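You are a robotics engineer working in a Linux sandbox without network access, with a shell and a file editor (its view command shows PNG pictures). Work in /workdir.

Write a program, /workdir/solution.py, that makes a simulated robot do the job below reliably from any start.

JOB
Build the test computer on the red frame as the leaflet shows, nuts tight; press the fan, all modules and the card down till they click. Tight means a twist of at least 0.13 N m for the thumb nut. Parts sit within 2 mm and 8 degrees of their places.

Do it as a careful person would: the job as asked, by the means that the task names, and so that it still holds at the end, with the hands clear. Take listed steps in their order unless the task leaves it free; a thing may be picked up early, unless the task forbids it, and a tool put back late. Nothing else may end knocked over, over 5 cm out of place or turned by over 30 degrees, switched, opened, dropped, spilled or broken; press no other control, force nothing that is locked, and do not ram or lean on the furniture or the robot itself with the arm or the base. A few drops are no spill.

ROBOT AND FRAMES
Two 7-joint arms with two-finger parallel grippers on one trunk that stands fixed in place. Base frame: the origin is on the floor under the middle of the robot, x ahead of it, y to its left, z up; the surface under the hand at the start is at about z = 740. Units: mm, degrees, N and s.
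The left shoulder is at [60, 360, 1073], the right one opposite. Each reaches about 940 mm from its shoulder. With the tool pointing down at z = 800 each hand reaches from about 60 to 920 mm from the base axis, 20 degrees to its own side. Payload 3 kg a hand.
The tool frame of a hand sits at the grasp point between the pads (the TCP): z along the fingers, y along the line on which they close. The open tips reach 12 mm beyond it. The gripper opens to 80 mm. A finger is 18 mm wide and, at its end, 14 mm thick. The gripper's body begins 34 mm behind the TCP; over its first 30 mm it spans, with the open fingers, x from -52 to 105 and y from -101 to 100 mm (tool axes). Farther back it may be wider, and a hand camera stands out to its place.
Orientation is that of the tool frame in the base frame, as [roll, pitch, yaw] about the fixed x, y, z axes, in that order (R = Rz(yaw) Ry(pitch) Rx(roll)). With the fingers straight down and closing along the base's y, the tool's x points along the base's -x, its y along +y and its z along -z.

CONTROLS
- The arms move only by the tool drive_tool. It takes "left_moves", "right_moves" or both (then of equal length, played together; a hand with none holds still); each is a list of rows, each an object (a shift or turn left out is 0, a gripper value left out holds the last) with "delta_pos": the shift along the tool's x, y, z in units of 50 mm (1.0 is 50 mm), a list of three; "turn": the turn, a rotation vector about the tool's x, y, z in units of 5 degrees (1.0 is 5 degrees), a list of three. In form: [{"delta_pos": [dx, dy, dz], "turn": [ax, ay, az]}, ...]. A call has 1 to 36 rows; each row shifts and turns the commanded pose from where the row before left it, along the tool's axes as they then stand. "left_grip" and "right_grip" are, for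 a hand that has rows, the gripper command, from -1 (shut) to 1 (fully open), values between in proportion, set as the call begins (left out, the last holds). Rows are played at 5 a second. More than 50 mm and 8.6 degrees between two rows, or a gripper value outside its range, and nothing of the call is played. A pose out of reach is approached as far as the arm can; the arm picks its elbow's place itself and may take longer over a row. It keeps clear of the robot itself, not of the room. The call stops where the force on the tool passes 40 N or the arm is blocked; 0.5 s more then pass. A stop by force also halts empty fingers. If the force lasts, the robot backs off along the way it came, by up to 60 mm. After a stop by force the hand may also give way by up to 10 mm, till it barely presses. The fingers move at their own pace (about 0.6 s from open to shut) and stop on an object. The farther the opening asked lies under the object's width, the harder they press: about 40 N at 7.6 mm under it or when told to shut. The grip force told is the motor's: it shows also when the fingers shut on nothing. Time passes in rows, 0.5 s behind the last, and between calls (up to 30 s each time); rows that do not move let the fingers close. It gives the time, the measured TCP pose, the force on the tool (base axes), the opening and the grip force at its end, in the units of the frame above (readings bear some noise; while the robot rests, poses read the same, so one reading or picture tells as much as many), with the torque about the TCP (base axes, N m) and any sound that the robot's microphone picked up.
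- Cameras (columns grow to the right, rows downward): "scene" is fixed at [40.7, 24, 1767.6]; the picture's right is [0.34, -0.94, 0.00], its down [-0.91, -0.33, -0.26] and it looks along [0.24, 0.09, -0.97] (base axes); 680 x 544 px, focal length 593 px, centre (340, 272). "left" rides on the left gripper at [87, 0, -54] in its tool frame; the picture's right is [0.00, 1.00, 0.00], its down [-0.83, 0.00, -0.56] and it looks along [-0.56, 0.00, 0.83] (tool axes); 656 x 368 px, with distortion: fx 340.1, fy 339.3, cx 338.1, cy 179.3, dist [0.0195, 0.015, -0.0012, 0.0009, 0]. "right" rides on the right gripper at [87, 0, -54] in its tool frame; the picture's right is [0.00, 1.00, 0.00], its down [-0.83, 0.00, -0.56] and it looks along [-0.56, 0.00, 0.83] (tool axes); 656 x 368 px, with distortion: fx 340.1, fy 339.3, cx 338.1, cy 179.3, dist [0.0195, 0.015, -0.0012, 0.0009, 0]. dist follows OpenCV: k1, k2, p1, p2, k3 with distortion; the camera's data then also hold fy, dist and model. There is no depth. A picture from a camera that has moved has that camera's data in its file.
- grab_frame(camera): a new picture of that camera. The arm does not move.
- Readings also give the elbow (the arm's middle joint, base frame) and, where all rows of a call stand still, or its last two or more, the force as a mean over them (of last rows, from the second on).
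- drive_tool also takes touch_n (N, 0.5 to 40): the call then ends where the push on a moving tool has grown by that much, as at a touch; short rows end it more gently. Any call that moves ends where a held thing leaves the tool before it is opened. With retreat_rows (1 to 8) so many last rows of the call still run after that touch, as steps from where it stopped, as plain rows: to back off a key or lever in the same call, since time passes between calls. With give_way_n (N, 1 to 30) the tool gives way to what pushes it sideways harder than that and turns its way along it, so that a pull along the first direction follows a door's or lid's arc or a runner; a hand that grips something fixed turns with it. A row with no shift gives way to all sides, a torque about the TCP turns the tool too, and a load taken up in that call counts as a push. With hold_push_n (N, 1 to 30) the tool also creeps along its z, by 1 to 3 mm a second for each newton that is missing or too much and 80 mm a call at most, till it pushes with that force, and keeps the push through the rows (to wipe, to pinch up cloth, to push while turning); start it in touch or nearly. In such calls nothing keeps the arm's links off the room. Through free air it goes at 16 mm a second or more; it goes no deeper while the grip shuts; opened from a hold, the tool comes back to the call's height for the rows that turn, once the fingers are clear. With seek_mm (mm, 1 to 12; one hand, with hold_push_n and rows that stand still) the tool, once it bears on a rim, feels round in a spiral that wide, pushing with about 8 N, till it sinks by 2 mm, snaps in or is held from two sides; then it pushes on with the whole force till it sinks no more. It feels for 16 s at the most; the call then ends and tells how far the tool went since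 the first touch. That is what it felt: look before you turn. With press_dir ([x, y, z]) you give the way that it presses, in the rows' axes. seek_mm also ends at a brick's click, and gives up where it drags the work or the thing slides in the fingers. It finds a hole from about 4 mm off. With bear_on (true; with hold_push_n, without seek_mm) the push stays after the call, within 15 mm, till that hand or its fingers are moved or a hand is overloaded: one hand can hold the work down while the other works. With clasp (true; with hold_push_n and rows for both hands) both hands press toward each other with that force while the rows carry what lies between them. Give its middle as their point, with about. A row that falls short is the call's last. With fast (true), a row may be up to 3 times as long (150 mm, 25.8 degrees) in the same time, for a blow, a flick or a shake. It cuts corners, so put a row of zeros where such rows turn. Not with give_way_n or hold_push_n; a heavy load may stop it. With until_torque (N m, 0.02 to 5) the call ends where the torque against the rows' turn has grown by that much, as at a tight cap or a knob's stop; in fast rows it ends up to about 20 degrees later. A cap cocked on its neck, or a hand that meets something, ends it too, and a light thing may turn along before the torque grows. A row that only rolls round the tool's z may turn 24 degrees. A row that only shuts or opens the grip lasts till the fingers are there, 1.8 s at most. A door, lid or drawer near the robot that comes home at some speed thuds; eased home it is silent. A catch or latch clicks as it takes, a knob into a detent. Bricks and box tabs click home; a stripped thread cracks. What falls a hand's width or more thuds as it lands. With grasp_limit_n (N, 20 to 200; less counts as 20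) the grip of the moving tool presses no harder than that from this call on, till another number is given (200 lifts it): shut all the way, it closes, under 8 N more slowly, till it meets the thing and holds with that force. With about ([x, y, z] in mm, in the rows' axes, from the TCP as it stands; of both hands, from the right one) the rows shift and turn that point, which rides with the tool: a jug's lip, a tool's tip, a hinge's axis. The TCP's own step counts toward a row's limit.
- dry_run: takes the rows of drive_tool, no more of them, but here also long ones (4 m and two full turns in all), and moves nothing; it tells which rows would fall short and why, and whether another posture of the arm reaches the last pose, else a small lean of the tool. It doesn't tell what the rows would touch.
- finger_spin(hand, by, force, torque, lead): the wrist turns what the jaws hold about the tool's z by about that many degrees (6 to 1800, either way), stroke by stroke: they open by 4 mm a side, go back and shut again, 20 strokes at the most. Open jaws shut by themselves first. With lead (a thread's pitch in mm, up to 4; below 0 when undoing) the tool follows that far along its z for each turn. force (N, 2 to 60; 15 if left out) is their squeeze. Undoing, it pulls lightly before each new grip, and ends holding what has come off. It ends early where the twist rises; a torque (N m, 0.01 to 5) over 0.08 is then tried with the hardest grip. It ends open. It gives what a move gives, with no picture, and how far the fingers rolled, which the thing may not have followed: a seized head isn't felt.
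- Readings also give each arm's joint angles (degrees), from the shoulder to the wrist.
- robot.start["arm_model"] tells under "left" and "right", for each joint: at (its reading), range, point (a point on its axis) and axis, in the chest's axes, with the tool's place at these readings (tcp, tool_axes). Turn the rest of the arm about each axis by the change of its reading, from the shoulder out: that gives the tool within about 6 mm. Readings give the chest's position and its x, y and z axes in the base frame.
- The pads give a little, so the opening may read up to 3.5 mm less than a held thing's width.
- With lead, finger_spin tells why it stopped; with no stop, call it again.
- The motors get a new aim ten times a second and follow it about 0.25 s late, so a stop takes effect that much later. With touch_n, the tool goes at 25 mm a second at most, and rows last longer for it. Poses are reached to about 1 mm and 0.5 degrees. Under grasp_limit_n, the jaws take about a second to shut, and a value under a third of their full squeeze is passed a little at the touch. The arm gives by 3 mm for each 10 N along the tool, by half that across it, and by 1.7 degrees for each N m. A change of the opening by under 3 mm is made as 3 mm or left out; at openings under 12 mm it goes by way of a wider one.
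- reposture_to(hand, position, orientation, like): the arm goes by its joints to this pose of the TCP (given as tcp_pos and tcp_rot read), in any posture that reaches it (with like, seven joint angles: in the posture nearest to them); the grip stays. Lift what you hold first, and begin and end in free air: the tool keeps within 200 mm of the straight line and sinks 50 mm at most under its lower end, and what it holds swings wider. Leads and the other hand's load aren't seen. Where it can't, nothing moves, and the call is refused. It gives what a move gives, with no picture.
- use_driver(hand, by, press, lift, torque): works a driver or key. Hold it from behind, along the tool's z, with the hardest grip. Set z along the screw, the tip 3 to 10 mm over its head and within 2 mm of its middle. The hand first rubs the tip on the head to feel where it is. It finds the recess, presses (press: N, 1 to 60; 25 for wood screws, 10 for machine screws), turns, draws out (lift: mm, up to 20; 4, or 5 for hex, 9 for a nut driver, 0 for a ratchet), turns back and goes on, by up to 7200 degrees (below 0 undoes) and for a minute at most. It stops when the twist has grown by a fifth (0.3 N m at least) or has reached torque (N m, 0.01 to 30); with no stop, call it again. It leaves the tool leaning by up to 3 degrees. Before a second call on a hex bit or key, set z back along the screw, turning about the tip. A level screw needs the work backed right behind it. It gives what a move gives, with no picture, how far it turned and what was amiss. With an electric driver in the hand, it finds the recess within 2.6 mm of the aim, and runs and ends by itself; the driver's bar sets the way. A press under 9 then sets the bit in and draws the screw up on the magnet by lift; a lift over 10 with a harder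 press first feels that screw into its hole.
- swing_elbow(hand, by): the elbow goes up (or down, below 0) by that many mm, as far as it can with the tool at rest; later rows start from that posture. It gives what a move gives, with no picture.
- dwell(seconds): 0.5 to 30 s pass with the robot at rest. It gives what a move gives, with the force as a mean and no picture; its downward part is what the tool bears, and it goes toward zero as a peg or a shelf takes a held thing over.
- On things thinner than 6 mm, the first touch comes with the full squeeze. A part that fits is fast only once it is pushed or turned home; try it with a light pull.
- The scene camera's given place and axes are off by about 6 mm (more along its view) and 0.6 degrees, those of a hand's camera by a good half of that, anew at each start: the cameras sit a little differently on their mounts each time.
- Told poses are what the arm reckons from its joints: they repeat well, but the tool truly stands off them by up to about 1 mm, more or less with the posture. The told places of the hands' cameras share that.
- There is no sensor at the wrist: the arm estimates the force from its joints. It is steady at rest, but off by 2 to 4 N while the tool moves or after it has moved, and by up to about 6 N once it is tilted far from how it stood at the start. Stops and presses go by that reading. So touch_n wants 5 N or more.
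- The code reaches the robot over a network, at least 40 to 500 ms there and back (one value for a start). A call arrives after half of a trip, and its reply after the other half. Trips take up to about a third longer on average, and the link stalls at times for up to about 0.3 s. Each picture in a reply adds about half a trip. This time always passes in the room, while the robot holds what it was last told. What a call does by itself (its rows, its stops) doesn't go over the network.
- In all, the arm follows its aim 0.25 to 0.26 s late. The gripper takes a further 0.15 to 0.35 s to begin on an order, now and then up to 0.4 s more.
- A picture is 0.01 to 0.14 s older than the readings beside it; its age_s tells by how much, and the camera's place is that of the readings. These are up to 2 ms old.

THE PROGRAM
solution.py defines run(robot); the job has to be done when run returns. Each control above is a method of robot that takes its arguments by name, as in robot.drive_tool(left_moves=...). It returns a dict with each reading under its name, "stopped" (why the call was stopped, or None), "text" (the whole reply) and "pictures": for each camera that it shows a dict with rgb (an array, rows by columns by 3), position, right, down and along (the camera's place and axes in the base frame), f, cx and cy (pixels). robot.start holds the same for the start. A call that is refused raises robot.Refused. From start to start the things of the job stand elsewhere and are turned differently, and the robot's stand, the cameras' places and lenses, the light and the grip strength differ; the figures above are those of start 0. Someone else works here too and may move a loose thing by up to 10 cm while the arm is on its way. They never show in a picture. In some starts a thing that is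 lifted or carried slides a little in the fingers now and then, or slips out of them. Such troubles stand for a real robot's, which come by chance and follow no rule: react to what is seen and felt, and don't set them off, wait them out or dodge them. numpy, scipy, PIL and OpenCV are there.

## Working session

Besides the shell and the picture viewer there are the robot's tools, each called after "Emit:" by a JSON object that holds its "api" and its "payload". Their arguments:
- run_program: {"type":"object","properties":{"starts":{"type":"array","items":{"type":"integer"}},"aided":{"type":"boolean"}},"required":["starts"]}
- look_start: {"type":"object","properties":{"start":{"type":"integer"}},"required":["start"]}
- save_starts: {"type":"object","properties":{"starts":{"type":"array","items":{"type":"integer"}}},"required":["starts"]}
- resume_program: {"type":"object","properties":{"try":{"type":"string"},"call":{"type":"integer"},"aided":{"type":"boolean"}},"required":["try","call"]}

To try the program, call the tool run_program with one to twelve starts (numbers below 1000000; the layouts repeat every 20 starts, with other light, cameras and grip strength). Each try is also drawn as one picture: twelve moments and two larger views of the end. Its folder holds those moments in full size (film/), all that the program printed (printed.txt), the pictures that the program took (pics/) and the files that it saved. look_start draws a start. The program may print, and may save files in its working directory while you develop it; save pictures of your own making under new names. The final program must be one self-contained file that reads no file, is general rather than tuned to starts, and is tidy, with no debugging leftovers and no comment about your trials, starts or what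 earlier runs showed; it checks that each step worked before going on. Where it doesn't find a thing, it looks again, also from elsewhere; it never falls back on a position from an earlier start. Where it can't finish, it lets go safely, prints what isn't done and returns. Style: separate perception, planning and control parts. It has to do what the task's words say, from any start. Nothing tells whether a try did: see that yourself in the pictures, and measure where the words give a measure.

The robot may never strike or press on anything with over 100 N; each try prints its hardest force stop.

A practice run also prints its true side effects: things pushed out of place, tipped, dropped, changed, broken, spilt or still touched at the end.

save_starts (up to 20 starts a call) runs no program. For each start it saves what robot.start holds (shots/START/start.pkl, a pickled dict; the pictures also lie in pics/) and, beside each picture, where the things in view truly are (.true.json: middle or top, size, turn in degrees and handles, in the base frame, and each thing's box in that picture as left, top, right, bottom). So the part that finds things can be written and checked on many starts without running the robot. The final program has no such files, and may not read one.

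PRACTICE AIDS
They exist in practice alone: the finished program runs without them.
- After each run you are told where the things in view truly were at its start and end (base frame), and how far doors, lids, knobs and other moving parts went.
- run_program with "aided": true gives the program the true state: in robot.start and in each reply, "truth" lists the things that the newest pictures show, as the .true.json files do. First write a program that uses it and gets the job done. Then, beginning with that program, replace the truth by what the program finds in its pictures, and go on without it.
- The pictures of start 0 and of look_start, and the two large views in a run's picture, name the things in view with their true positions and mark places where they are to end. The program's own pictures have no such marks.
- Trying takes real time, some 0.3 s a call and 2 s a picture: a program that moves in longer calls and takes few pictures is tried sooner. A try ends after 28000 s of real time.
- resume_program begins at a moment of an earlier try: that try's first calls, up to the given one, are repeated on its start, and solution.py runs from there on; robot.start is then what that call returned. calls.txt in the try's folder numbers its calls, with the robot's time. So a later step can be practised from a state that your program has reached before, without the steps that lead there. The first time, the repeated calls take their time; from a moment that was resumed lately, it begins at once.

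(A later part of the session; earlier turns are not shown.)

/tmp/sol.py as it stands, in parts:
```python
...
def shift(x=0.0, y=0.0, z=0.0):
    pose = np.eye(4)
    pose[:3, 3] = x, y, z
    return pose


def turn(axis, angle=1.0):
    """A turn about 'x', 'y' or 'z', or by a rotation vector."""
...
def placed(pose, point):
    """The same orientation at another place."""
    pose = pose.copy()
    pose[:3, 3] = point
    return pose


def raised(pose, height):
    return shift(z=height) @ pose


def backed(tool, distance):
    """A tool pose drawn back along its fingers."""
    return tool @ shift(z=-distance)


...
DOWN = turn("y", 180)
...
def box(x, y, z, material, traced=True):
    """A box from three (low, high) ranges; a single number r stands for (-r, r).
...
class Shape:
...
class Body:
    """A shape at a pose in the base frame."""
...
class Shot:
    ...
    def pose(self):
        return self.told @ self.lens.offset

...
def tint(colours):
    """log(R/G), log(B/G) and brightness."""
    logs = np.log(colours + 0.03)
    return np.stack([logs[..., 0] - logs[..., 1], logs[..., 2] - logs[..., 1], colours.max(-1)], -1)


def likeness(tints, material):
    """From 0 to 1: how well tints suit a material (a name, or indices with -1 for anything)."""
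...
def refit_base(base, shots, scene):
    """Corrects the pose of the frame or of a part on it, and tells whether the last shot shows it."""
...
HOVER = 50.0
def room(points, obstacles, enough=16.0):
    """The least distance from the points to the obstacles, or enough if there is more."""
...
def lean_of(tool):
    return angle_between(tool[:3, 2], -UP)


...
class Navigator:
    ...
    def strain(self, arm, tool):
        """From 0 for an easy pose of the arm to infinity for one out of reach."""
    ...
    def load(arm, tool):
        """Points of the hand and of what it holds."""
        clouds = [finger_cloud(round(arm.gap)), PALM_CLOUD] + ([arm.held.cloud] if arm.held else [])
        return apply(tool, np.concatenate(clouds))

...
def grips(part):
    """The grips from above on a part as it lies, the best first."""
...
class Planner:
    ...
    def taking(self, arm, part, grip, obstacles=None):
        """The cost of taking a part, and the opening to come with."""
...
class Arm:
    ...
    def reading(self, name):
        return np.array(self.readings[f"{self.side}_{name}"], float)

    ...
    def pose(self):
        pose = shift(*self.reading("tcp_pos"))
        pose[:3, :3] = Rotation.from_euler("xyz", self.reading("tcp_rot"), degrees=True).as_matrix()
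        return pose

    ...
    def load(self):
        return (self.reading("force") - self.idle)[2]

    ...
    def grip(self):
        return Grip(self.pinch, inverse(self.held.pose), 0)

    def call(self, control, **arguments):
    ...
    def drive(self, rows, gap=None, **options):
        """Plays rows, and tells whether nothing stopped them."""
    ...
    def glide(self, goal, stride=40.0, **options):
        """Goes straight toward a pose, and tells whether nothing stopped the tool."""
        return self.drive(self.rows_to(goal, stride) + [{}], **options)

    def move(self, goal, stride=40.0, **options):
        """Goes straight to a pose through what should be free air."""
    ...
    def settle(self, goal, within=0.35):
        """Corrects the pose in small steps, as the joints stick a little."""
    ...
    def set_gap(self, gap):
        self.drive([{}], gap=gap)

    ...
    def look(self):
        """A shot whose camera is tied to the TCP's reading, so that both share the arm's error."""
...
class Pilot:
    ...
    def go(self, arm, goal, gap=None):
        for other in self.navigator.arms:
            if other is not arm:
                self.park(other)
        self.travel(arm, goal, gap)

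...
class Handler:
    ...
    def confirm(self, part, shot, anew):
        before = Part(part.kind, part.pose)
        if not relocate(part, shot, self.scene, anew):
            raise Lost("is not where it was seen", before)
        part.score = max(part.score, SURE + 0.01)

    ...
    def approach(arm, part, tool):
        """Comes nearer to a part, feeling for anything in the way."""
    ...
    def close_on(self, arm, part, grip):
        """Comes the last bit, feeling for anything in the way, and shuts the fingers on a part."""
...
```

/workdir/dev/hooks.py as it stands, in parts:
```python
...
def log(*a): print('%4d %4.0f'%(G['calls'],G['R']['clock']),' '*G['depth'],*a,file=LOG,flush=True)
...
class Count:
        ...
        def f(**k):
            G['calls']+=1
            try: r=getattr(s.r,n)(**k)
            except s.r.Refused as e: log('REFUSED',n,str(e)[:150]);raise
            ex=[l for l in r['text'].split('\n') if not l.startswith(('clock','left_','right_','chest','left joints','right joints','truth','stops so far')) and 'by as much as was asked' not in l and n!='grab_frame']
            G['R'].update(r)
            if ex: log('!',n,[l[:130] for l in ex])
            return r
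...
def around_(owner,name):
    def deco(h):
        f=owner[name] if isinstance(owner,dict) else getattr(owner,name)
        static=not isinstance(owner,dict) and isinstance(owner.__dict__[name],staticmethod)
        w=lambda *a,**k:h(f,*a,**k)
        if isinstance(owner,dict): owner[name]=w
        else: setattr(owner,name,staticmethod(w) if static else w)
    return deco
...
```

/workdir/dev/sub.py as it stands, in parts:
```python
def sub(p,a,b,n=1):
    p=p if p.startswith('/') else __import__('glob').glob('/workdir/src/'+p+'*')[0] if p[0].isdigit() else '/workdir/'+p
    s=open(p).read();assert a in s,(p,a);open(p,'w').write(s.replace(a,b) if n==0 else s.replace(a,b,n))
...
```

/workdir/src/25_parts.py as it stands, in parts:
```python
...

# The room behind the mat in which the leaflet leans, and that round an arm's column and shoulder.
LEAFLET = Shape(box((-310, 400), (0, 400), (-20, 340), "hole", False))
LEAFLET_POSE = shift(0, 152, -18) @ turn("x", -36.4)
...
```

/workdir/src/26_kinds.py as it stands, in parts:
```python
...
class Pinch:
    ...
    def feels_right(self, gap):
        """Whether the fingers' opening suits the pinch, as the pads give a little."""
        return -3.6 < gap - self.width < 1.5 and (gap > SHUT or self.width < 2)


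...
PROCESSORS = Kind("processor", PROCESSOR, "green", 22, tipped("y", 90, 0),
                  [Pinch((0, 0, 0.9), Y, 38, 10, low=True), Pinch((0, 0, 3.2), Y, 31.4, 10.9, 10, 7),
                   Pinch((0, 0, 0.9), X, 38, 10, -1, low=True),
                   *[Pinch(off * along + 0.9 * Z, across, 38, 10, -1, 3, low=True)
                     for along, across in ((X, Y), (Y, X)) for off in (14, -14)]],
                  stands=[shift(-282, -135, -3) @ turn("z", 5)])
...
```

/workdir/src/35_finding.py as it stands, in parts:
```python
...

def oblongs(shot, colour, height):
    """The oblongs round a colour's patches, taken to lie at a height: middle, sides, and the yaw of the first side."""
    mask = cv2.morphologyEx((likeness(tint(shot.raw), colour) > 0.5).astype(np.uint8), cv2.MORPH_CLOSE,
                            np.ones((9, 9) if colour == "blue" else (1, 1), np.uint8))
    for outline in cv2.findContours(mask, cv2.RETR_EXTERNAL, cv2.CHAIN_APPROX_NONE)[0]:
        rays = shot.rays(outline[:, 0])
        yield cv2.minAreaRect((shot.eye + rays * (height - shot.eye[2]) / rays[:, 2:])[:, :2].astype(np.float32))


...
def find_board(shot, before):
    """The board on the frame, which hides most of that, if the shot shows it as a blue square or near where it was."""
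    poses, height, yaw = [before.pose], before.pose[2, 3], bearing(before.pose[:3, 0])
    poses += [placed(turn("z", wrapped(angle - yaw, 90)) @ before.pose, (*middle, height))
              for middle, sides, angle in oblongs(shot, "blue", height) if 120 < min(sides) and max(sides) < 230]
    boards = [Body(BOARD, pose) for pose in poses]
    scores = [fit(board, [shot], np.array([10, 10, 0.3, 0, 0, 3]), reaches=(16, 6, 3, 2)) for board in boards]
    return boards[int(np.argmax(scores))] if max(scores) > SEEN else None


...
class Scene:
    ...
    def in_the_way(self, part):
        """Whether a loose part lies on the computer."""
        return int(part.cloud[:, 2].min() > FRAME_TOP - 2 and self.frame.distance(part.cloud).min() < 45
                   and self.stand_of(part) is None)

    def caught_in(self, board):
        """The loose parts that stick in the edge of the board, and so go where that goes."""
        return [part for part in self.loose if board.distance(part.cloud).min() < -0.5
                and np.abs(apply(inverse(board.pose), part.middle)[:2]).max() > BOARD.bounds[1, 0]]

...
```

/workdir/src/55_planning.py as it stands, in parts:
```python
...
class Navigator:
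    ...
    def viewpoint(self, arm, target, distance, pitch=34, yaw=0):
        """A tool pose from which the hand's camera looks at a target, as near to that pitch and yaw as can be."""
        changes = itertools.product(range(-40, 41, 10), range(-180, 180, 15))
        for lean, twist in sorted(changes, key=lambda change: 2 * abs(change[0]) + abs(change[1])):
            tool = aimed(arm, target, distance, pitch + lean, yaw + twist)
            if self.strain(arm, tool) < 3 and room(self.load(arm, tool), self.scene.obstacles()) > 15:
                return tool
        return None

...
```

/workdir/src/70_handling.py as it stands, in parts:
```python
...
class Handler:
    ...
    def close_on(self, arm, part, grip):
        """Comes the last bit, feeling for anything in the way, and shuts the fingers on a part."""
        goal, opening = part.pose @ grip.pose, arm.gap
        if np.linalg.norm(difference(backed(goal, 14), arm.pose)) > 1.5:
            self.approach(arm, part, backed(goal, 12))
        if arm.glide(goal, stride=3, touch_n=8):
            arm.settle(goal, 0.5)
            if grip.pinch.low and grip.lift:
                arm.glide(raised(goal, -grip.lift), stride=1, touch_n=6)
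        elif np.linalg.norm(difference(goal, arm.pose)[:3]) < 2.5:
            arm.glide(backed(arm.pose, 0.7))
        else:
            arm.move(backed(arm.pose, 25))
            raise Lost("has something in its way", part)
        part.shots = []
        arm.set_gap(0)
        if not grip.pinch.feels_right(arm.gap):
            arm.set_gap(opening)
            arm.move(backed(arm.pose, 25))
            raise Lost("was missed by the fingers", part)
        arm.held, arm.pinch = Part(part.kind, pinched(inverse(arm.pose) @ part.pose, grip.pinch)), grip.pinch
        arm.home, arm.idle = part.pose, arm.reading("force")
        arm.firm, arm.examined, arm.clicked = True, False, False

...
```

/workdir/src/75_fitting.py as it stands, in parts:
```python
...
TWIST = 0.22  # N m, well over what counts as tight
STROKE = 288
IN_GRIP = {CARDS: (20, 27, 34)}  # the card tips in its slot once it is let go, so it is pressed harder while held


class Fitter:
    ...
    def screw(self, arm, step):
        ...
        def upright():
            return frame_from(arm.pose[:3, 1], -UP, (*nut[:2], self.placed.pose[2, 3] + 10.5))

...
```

```bash
cd /workdir; cat src/38_tracking.py; cat dev/sub.py; cat dev/py
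```

```text
# ----------------------------------------------------------------------------
# Perception, fourth part: following things from near by
# ----------------------------------------------------------------------------

def seen_in(shot, body, others):
    trace = Trace(shot, body, [*others, *shot.riders])
    trace.search(2)
    return agreement([trace])


def spun_like(part, pose):
    """The pose of a round part or of the cell, turned about its axis to be as near to another pose as can be."""
    if part.kind is CELLS:
        face = part.face * (1 if part.face @ pose[:3, 1] > 0 else -1)
        top = pose[:3, 2] if part.slope < 45 and abs(face @ pose[:3, 2]) < 0.7 else Z if part.slope >= 45 else X
        return frame_from(face, top - face * (face @ top), part.middle) @ shift(z=-10)
    axis = part.pose[:3, 2] * (-1 if part.kind is SPACERS and part.pose[:3, 2] @ pose[:3, 2] < 0 else 1)
    return frame_from(pose[:3, 1], axis, part.pose[:3, 3]) if abs(axis @ pose[:3, 1]) < 0.5 else part.pose


def refit_holders(shot, scene):
    """Corrects the pose of the holders, which show better than the thin parts in them, and so that of these."""
    standing = [(part, scene.stand_of(part)) for part in scene.loose if part.kind.thin]
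    fit(scene.holders, [shot], np.array([3, 3, 0.4, 0.05, 0.05, 0.3]), scene.bodies, (14, 6, 3, 2))
    for part, stand in standing:
        if stand is not None:
            part.pose = scene.holders.pose @ stand


def relocate(part, shot, scene, anew=True):
    """Corrects a loose part's pose from a near shot and its earlier ones, and tells whether that bears it out."""
    others, start, shots = [body for body in scene.bodies if body is not part], part.pose, [shot, *part.shots[:2]]
    if Trace(shot, part, [*others, *shot.riders]).worth.sum() < 10:
        return part.score > SURE
    if scene.stand_of(part) is not None and part.kind.thin:
        refit_holders(shot, scene)
        play = 0.3 if part.kind is CELLS else 1.5
        fit(part, [shot], np.array([play, play, 0.2, 1.5, 1.5, 1.5]), others, (5, 3, 2))
    elif scene.stand_of(part) is not None:
        fit(part, shots, np.array([3, 3, 0.4, 0.3, 0.3, 3]), others, (12, 5, 3, 2))
    elif not anew:
        fit(part, shots, np.array([2, 2, 2, 4, 4, 4]), others, (5, 3, 2))
    else:
        score, guess = best_guess([part], shots, others, 10)
        if part.kind.round or score < SURE:
            rival = best_guess(guesses_at(part.kind, part.middle, shot.eye, scene), shots, others, 10, 4)
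            guess = rival[1] if rival[0] > score + 0.03 else guess
        part.pose = guess.pose
    if level(part, scene):
        fit(part, shots, np.array([2, 2, 0.2, 0.1, 0.1, 6]), others, (4, 2, 2))
        level(part, scene)
    if part.kind.round or part.kind is CELLS and scene.stand_of(part) is None:
        part.pose = spun_like(part, start)
    part.shots = shots
    doubtful = anew and part.score < SURE
    return seen_in(shot, part, others) > ((SEEN if part.kind.thin else SURE - 0.08) if doubtful else SEEN / 2)


def pinched(pose, pinch):
    """The pose, in the tool's axes, into which the closing fingers push a part."""
    point, across = apply(pose, pinch.pose[:3, 3]), pose[:3, :3] @ pinch.pose[:3, 1]
    return shift(point[0], 0, point[2]) @ aligning(across, Y * np.sign(across[1])) @ shift(*-point) @ pose


def edge_on(held):
    """Whether the hand's own camera sees only the edge of a held part."""
    return held.kind.thin and abs(held.face[1]) > 0.9


def seek_held(held, shot, gain):
    """Follows a part that has slid or swung in the fingers, where that suits a shot better by this gain."""
    pivot = np.array([0, 0, 6.0])
    guesses = [Part(held.kind, shift(*pivot) @ turn("y", angle) @ shift(*-pivot) @ held.pose)
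               for angle in range(-40, 41, 8)]
    scores = [Trace(shot, guess, shot.riders).sweep(36) for guess in guesses]
    for i in np.argsort(scores)[-3:]:
        score = fit(guesses[i], [shot], np.array([6, 0.3, 4, 0.5, 8, 0.5]), reaches=(36, 8, 4, 2))
        if score > seen_in(shot, held, []) + gain:
            held.pose = guesses[i].pose


def refit_held(held, shot):
    """Corrects a held part's pose by a shot, both in the tool's axes, and tells whether the shot shows it."""
    if fit(held, [shot], np.array([1.2, 0.3, 0.6, 0.5, 2.5, 0.5]), reaches=(6, 3, 2)) < 0.45 and not edge_on(held):
        seek_held(held, shot, 0.08)
    return seen_in(shot, held, []) > SEEN - 0.05


def ends_show(held, shot):
    """Whether the short edges of a part that is seen edge on lie where they should; only they tell of a slide."""
    trace = Trace(shot, held, shot.riders)
    trace.search(2)
    short = np.abs(trace.normal[:, 1]) > 0.8
    return (trace.weight * np.exp(-trace.errors()[0] ** 2))[short].sum() > 0.2 * trace.worth[short].sum()


def refit_base(base, shots, scene):
    """Corrects the pose of the frame or of a part on it, and tells whether the last shot shows it."""
    start = base.pose
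    if seen_in(shots[-1], base, scene.bodies) < 0.55:
        others, best = [scene.holders, *scene.loose], (0, None)
        for reaches in ((12, 5, 3, 2), (40, 16, 8, 4, 2)):
            moved = Body(base.shape, start)
            score = fit(moved, shots[-1:], np.array([12, 12, 0.2, 0.1, 0.1, 4]), others, reaches)
            best = max(best, (score, moved.pose), key=lambda entry: entry[0])
        if best[0] > seen_in(shots[-1], base, others) + 0.1:
            base.pose, shots = best[1], shots[-1:]
            scene.move_computer(base.pose @ inverse(start), base)
    start = base.pose
    fit(base, shots, np.array([1.5, 1.5, 0.4, 0.1, 0.1, 0.7]), scene.bodies, (6, 3, 2))
    scene.move_computer(base.pose @ inverse(start), base)
    return seen_in(shots[-1], base, scene.bodies) > SEEN


def strayed(part, slides, leans=(0,), tips=(0,)):
    """Where a part may be that is not home: a thin one slides along its slot, leans across it and tips along it."""
    along = part.kind.along
    return [Part(part.kind, part.pose @ shift(*slide * along) @ turn(lean * along + tip * np.cross(Z, along)))
            for slide, lean, tip in (itertools.product(slides, leans, tips) if part.kind.thin else [(0, 0, 0)])]


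def seated(part, shot, scene, tips=()):
    """The part as a shot shows it, if that is in its seat on the computer, where it may have tipped by these angles."""
    found = refit_base(scene.frame if part.kind is BOARDS else scene.landmark, [shot], scene)
    across = abs(unit(apply(inverse(part.pose), shot.eye)) @ part.kind.along) < 0.4
    guesses = strayed(part, (0, 4, -4, 9, -9, 15, -15) if across else (0,)) + strayed(part, (0,), tips=tips)
    others = [body for body in scene.bodies if body is not part]
    scores = [fit(guess, [shot], np.array([0.8, 0.8, 2.5, 2, 2, 2]), others, (6, 4, 2)) - 0.03 * (i > 0)
              for i, guess in enumerate(guesses)]
    seen = guesses[int(np.argmax(scores))]
    off = (seen.pose - part.pose)[:3, 3]
    if (found and max(scores) > SEEN - 0.05 and np.linalg.norm(off[:2]) < 1.8 + len(tips) / 2 and -3.5 < off[2] < 2
            and seen.tilt < part.tilt + 7 + max(tips, default=0)):
        return seen
    return None


def take_back(part, shots, scene):
    """Counts a part that has missed its seat as loose again, where the shots show it."""
    scene.built.remove(part)
    if shots:
        score, found = best_guess(strayed(part, range(-24, 25, 6), (0, -10, 10)), shots, scene.bodies, 6, 4)
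        if score > SURE - 0.05:
            scene.loose.append(found)


def take_stock(shots, scene, held, wanted=None):
    """Brings the loose parts up to date: those that the shots no longer show go, and missing ones are sought.

    A wanted kind is sought first, also in what was taken for something else with some doubt.
    """
    for part in list(scene.loose):
        near = [shot for shot in best_shots(shots, part.middle, part.kind.spot) if shot.shows(part.cloud).mean() > 0.9]
        others = [body for body in scene.bodies if body is not part]
        if near and (part.score < SURE + 0.08 * bool(wanted) or evidence(part, near, others) < SEEN - 0.08):
            scene.loose.remove(part)
    view = TopView(shots, scene)
    for kind in sorted(KIT, key=lambda kind: kind is not wanted):
        if scene.missing(kind, held) > 0:
            scene.loose += find_parts(kind, scene.missing(kind, held), shots, view, scene)
def sub(p,a,b,n=1):
    p=p if p.startswith('/') else __import__('glob').glob('/workdir/src/'+p+'*')[0] if p[0].isdigit() else '/workdir/'+p
    s=open(p).read();assert a in s,(p,a);open(p,'w').write(s.replace(a,b) if n==0 else s.replace(a,b,n))
def cut(p,a,b,new):
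    p=p if p.startswith('/') else __import__('glob').glob('/workdir/src/'+p+'*')[0] if p[0].isdigit() else '/workdir/'+p
    s=open(p).read();i=s.index(a);j=s.index(b,i) if b else len(s);open(p,'w').write(s[:i]+new+s[j:])
#!/bin/bash
PYTHONPATH=/workdir/dev:$PYTHONPATH exec python3 "$@"
```

```bash
cd /workdir; cat > dev/e.py <<'P'
from sub import *
sub('75','self.placed.pose[2, 3] + 10.5))','self.placed.pose[2, 3] + OVER_NUT))')
sub('75','STROKE = 288\n','STROKE = 288\nOVER_NUT = 12.5  # the height of the TCP at which the turning fingertips pass over the sockets\n')
sub('70','''        arm.set_gap(0)
        if not grip.pinch.feels_right(arm.gap):
''','''        arm.set_gap(0)
        if arm.gap > grip.pinch.width + 1.5:  # the fingertips may have caught the holder
            arm.set_gap(opening)
            arm.glide(raised(arm.pose, 2))
            arm.set_gap(0)
        if not grip.pinch.feels_right(arm.gap):
''')
sub('25','''# The room behind the mat in which the leaflet leans, and that round an arm's column and shoulder.
''','''# The room beside and behind the work place in which other things may stand, that in which the leaflet
# leans, and that round an arm's column and shoulder.
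SURROUNDINGS = Shape(box((440, 900), (-120, 600), (-20, 140), "hole", False),
                     box(900, (190, 600), (-20, 140), "hole", False))
''')
sub('55','''        changes = itertools.product(range(-40, 41, 10), range(-180, 180, 15))
''','''        changes = itertools.product(range(-40, 41, 10), range(-180, 180, 15))
        obstacles = self.scene.obstacles() + ([Body(SURROUNDINGS, self.scene.mat.pose)] if self.scene.mat else [])
''')
sub('55','room(self.load(arm, tool), self.scene.obstacles()) > 15','room(self.load(arm, tool), obstacles) > 15')
sub('35','''    mask = cv2.morphologyEx((likeness(tint(shot.raw), colour) > 0.5).astype(np.uint8), cv2.MORPH_CLOSE,
                            np.ones((9, 9) if colour == "blue" else (1, 1), np.uint8))
''','''    mask = (likeness(tint(shot.raw), colour) > 0.5).astype(np.uint8)
    mask = cv2.morphologyEx(mask, cv2.MORPH_CLOSE, np.ones((bridge, bridge), np.uint8))
''')
sub('35','def oblongs(shot, colour, height):\n    """The oblongs round a colour\'s patches, taken to lie at a height: middle, sides, and the yaw of the first side."""',
 'def oblongs(shot, colour, height, bridge=1):\n    """The oblongs round a colour\'s patches, taken to lie at a height: middle, sides, and the yaw of the first side.\n\n    Patches less than bridge pixels apart count as one.\n    """')
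sub('35','oblongs(shot, "blue", height)','oblongs(shot, "blue", height, 9)')
P
dev/py dev/e.py
cat > dev/x_out.py <<'P'
def free(s,part):
    right,arm=s.arms;board=s.scene.landmark
    def tr(tag):
        arm.look();b=[t for t in G['R']['truth'] if t['name'] in ('processor','blue main board')]
        log(tag,arm.pose[:3,3],arm.reading('force'),arm.reading('ft_torque'),'R',right.reading('force'),'gap %.1f'%arm.gap,[(t['centre'],t['yaw'],t['tilt']) for t in b])
    tool=min((s.scene.frame.pose@shift(130,0,18)@turn('z',y)@DOWN for y in (90,-90)),key=lambda t:s.planner.strain(right,t))
    s.pilot.go(right,raised(tool,50),30);refit_base(board,[right.look()],s.scene)
    tool=min((s.scene.frame.pose@shift(130,0,18)@turn('z',y)@DOWN for y in (90,-90)),key=lambda t:s.planner.strain(right,t))
    right.move(tool,touch_n=10);right.settle(tool);right.set_gap(0);log('anchor',right.gap,right.reading('force'));right.parked=True
    best=min(((s.planner.taking(arm,part,g),i,g) for i,g in enumerate(grips(part)[:200]) if lean_of(part.pose@g.pose)<12),key=lambda e:e[0][0])
    (cost,opening),_,grip=best;log('grip',cost,opening,grip.pinch.pose[:3,3],grip.lift)
    s.pilot.go(arm,backed(part.pose@grip.pose,HOVER),opening);s.handler.confirm(part,arm.look(),True)
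    s.handler.approach(arm,part,backed(part.pose@grip.pose,14));s.handler.confirm(part,arm.look(),False)
    s.handler.close_on(arm,part,grip);arm.held=None;tr('closed')
    out=-board.pose[:3,0];start=arm.pose;idle=arm.reading('force')
    def pull(force,way,n=14):
        for _ in range(n):
            miss=force+(arm.reading('force')-idle)@way
            if miss<1.5: break
            arm.drive([{"delta_pos":(np.clip(0.2*miss,0.6,2.5)/50*way@arm.pose[:3,:3]).tolist()},{},{}])
    for force in (15,25,34):
        pull(force,out);tr('pull %d'%force)
    arm.call('dwell',seconds=15);tr('dwelt')
    for ax in (2,1,0):
        for a in (6,-12,6):
            t=np.zeros(3);t[ax]=np.sign(a)*2/5
            arm.drive([{"turn":t.tolist()},{}]*(abs(a)//2));pull(34,out,4);tr('wiggle %d %d'%(ax,a))
    for th in (4,8,12):
        arm.drive([{"delta_pos":(th/50*out@arm.pose[:3,:3]).tolist()},{},{}]);tr('thrust');pull(34,out,6);tr('pull')
    raise SystemExit
@around_(Builder,'do')
def _(f,s,step):
    c=s.scene.caught_in(s.scene.landmark) if s.scene.landmark is not s.scene.frame else []
    if step.kind is PROCESSORS and c and s.scene.in_the_way(c[0]): free(s,c[0])
    return f(s,step)
P
dev/mk DUMP=0 EXTRA=dev/x_out.py
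```

```text
(no output)
```

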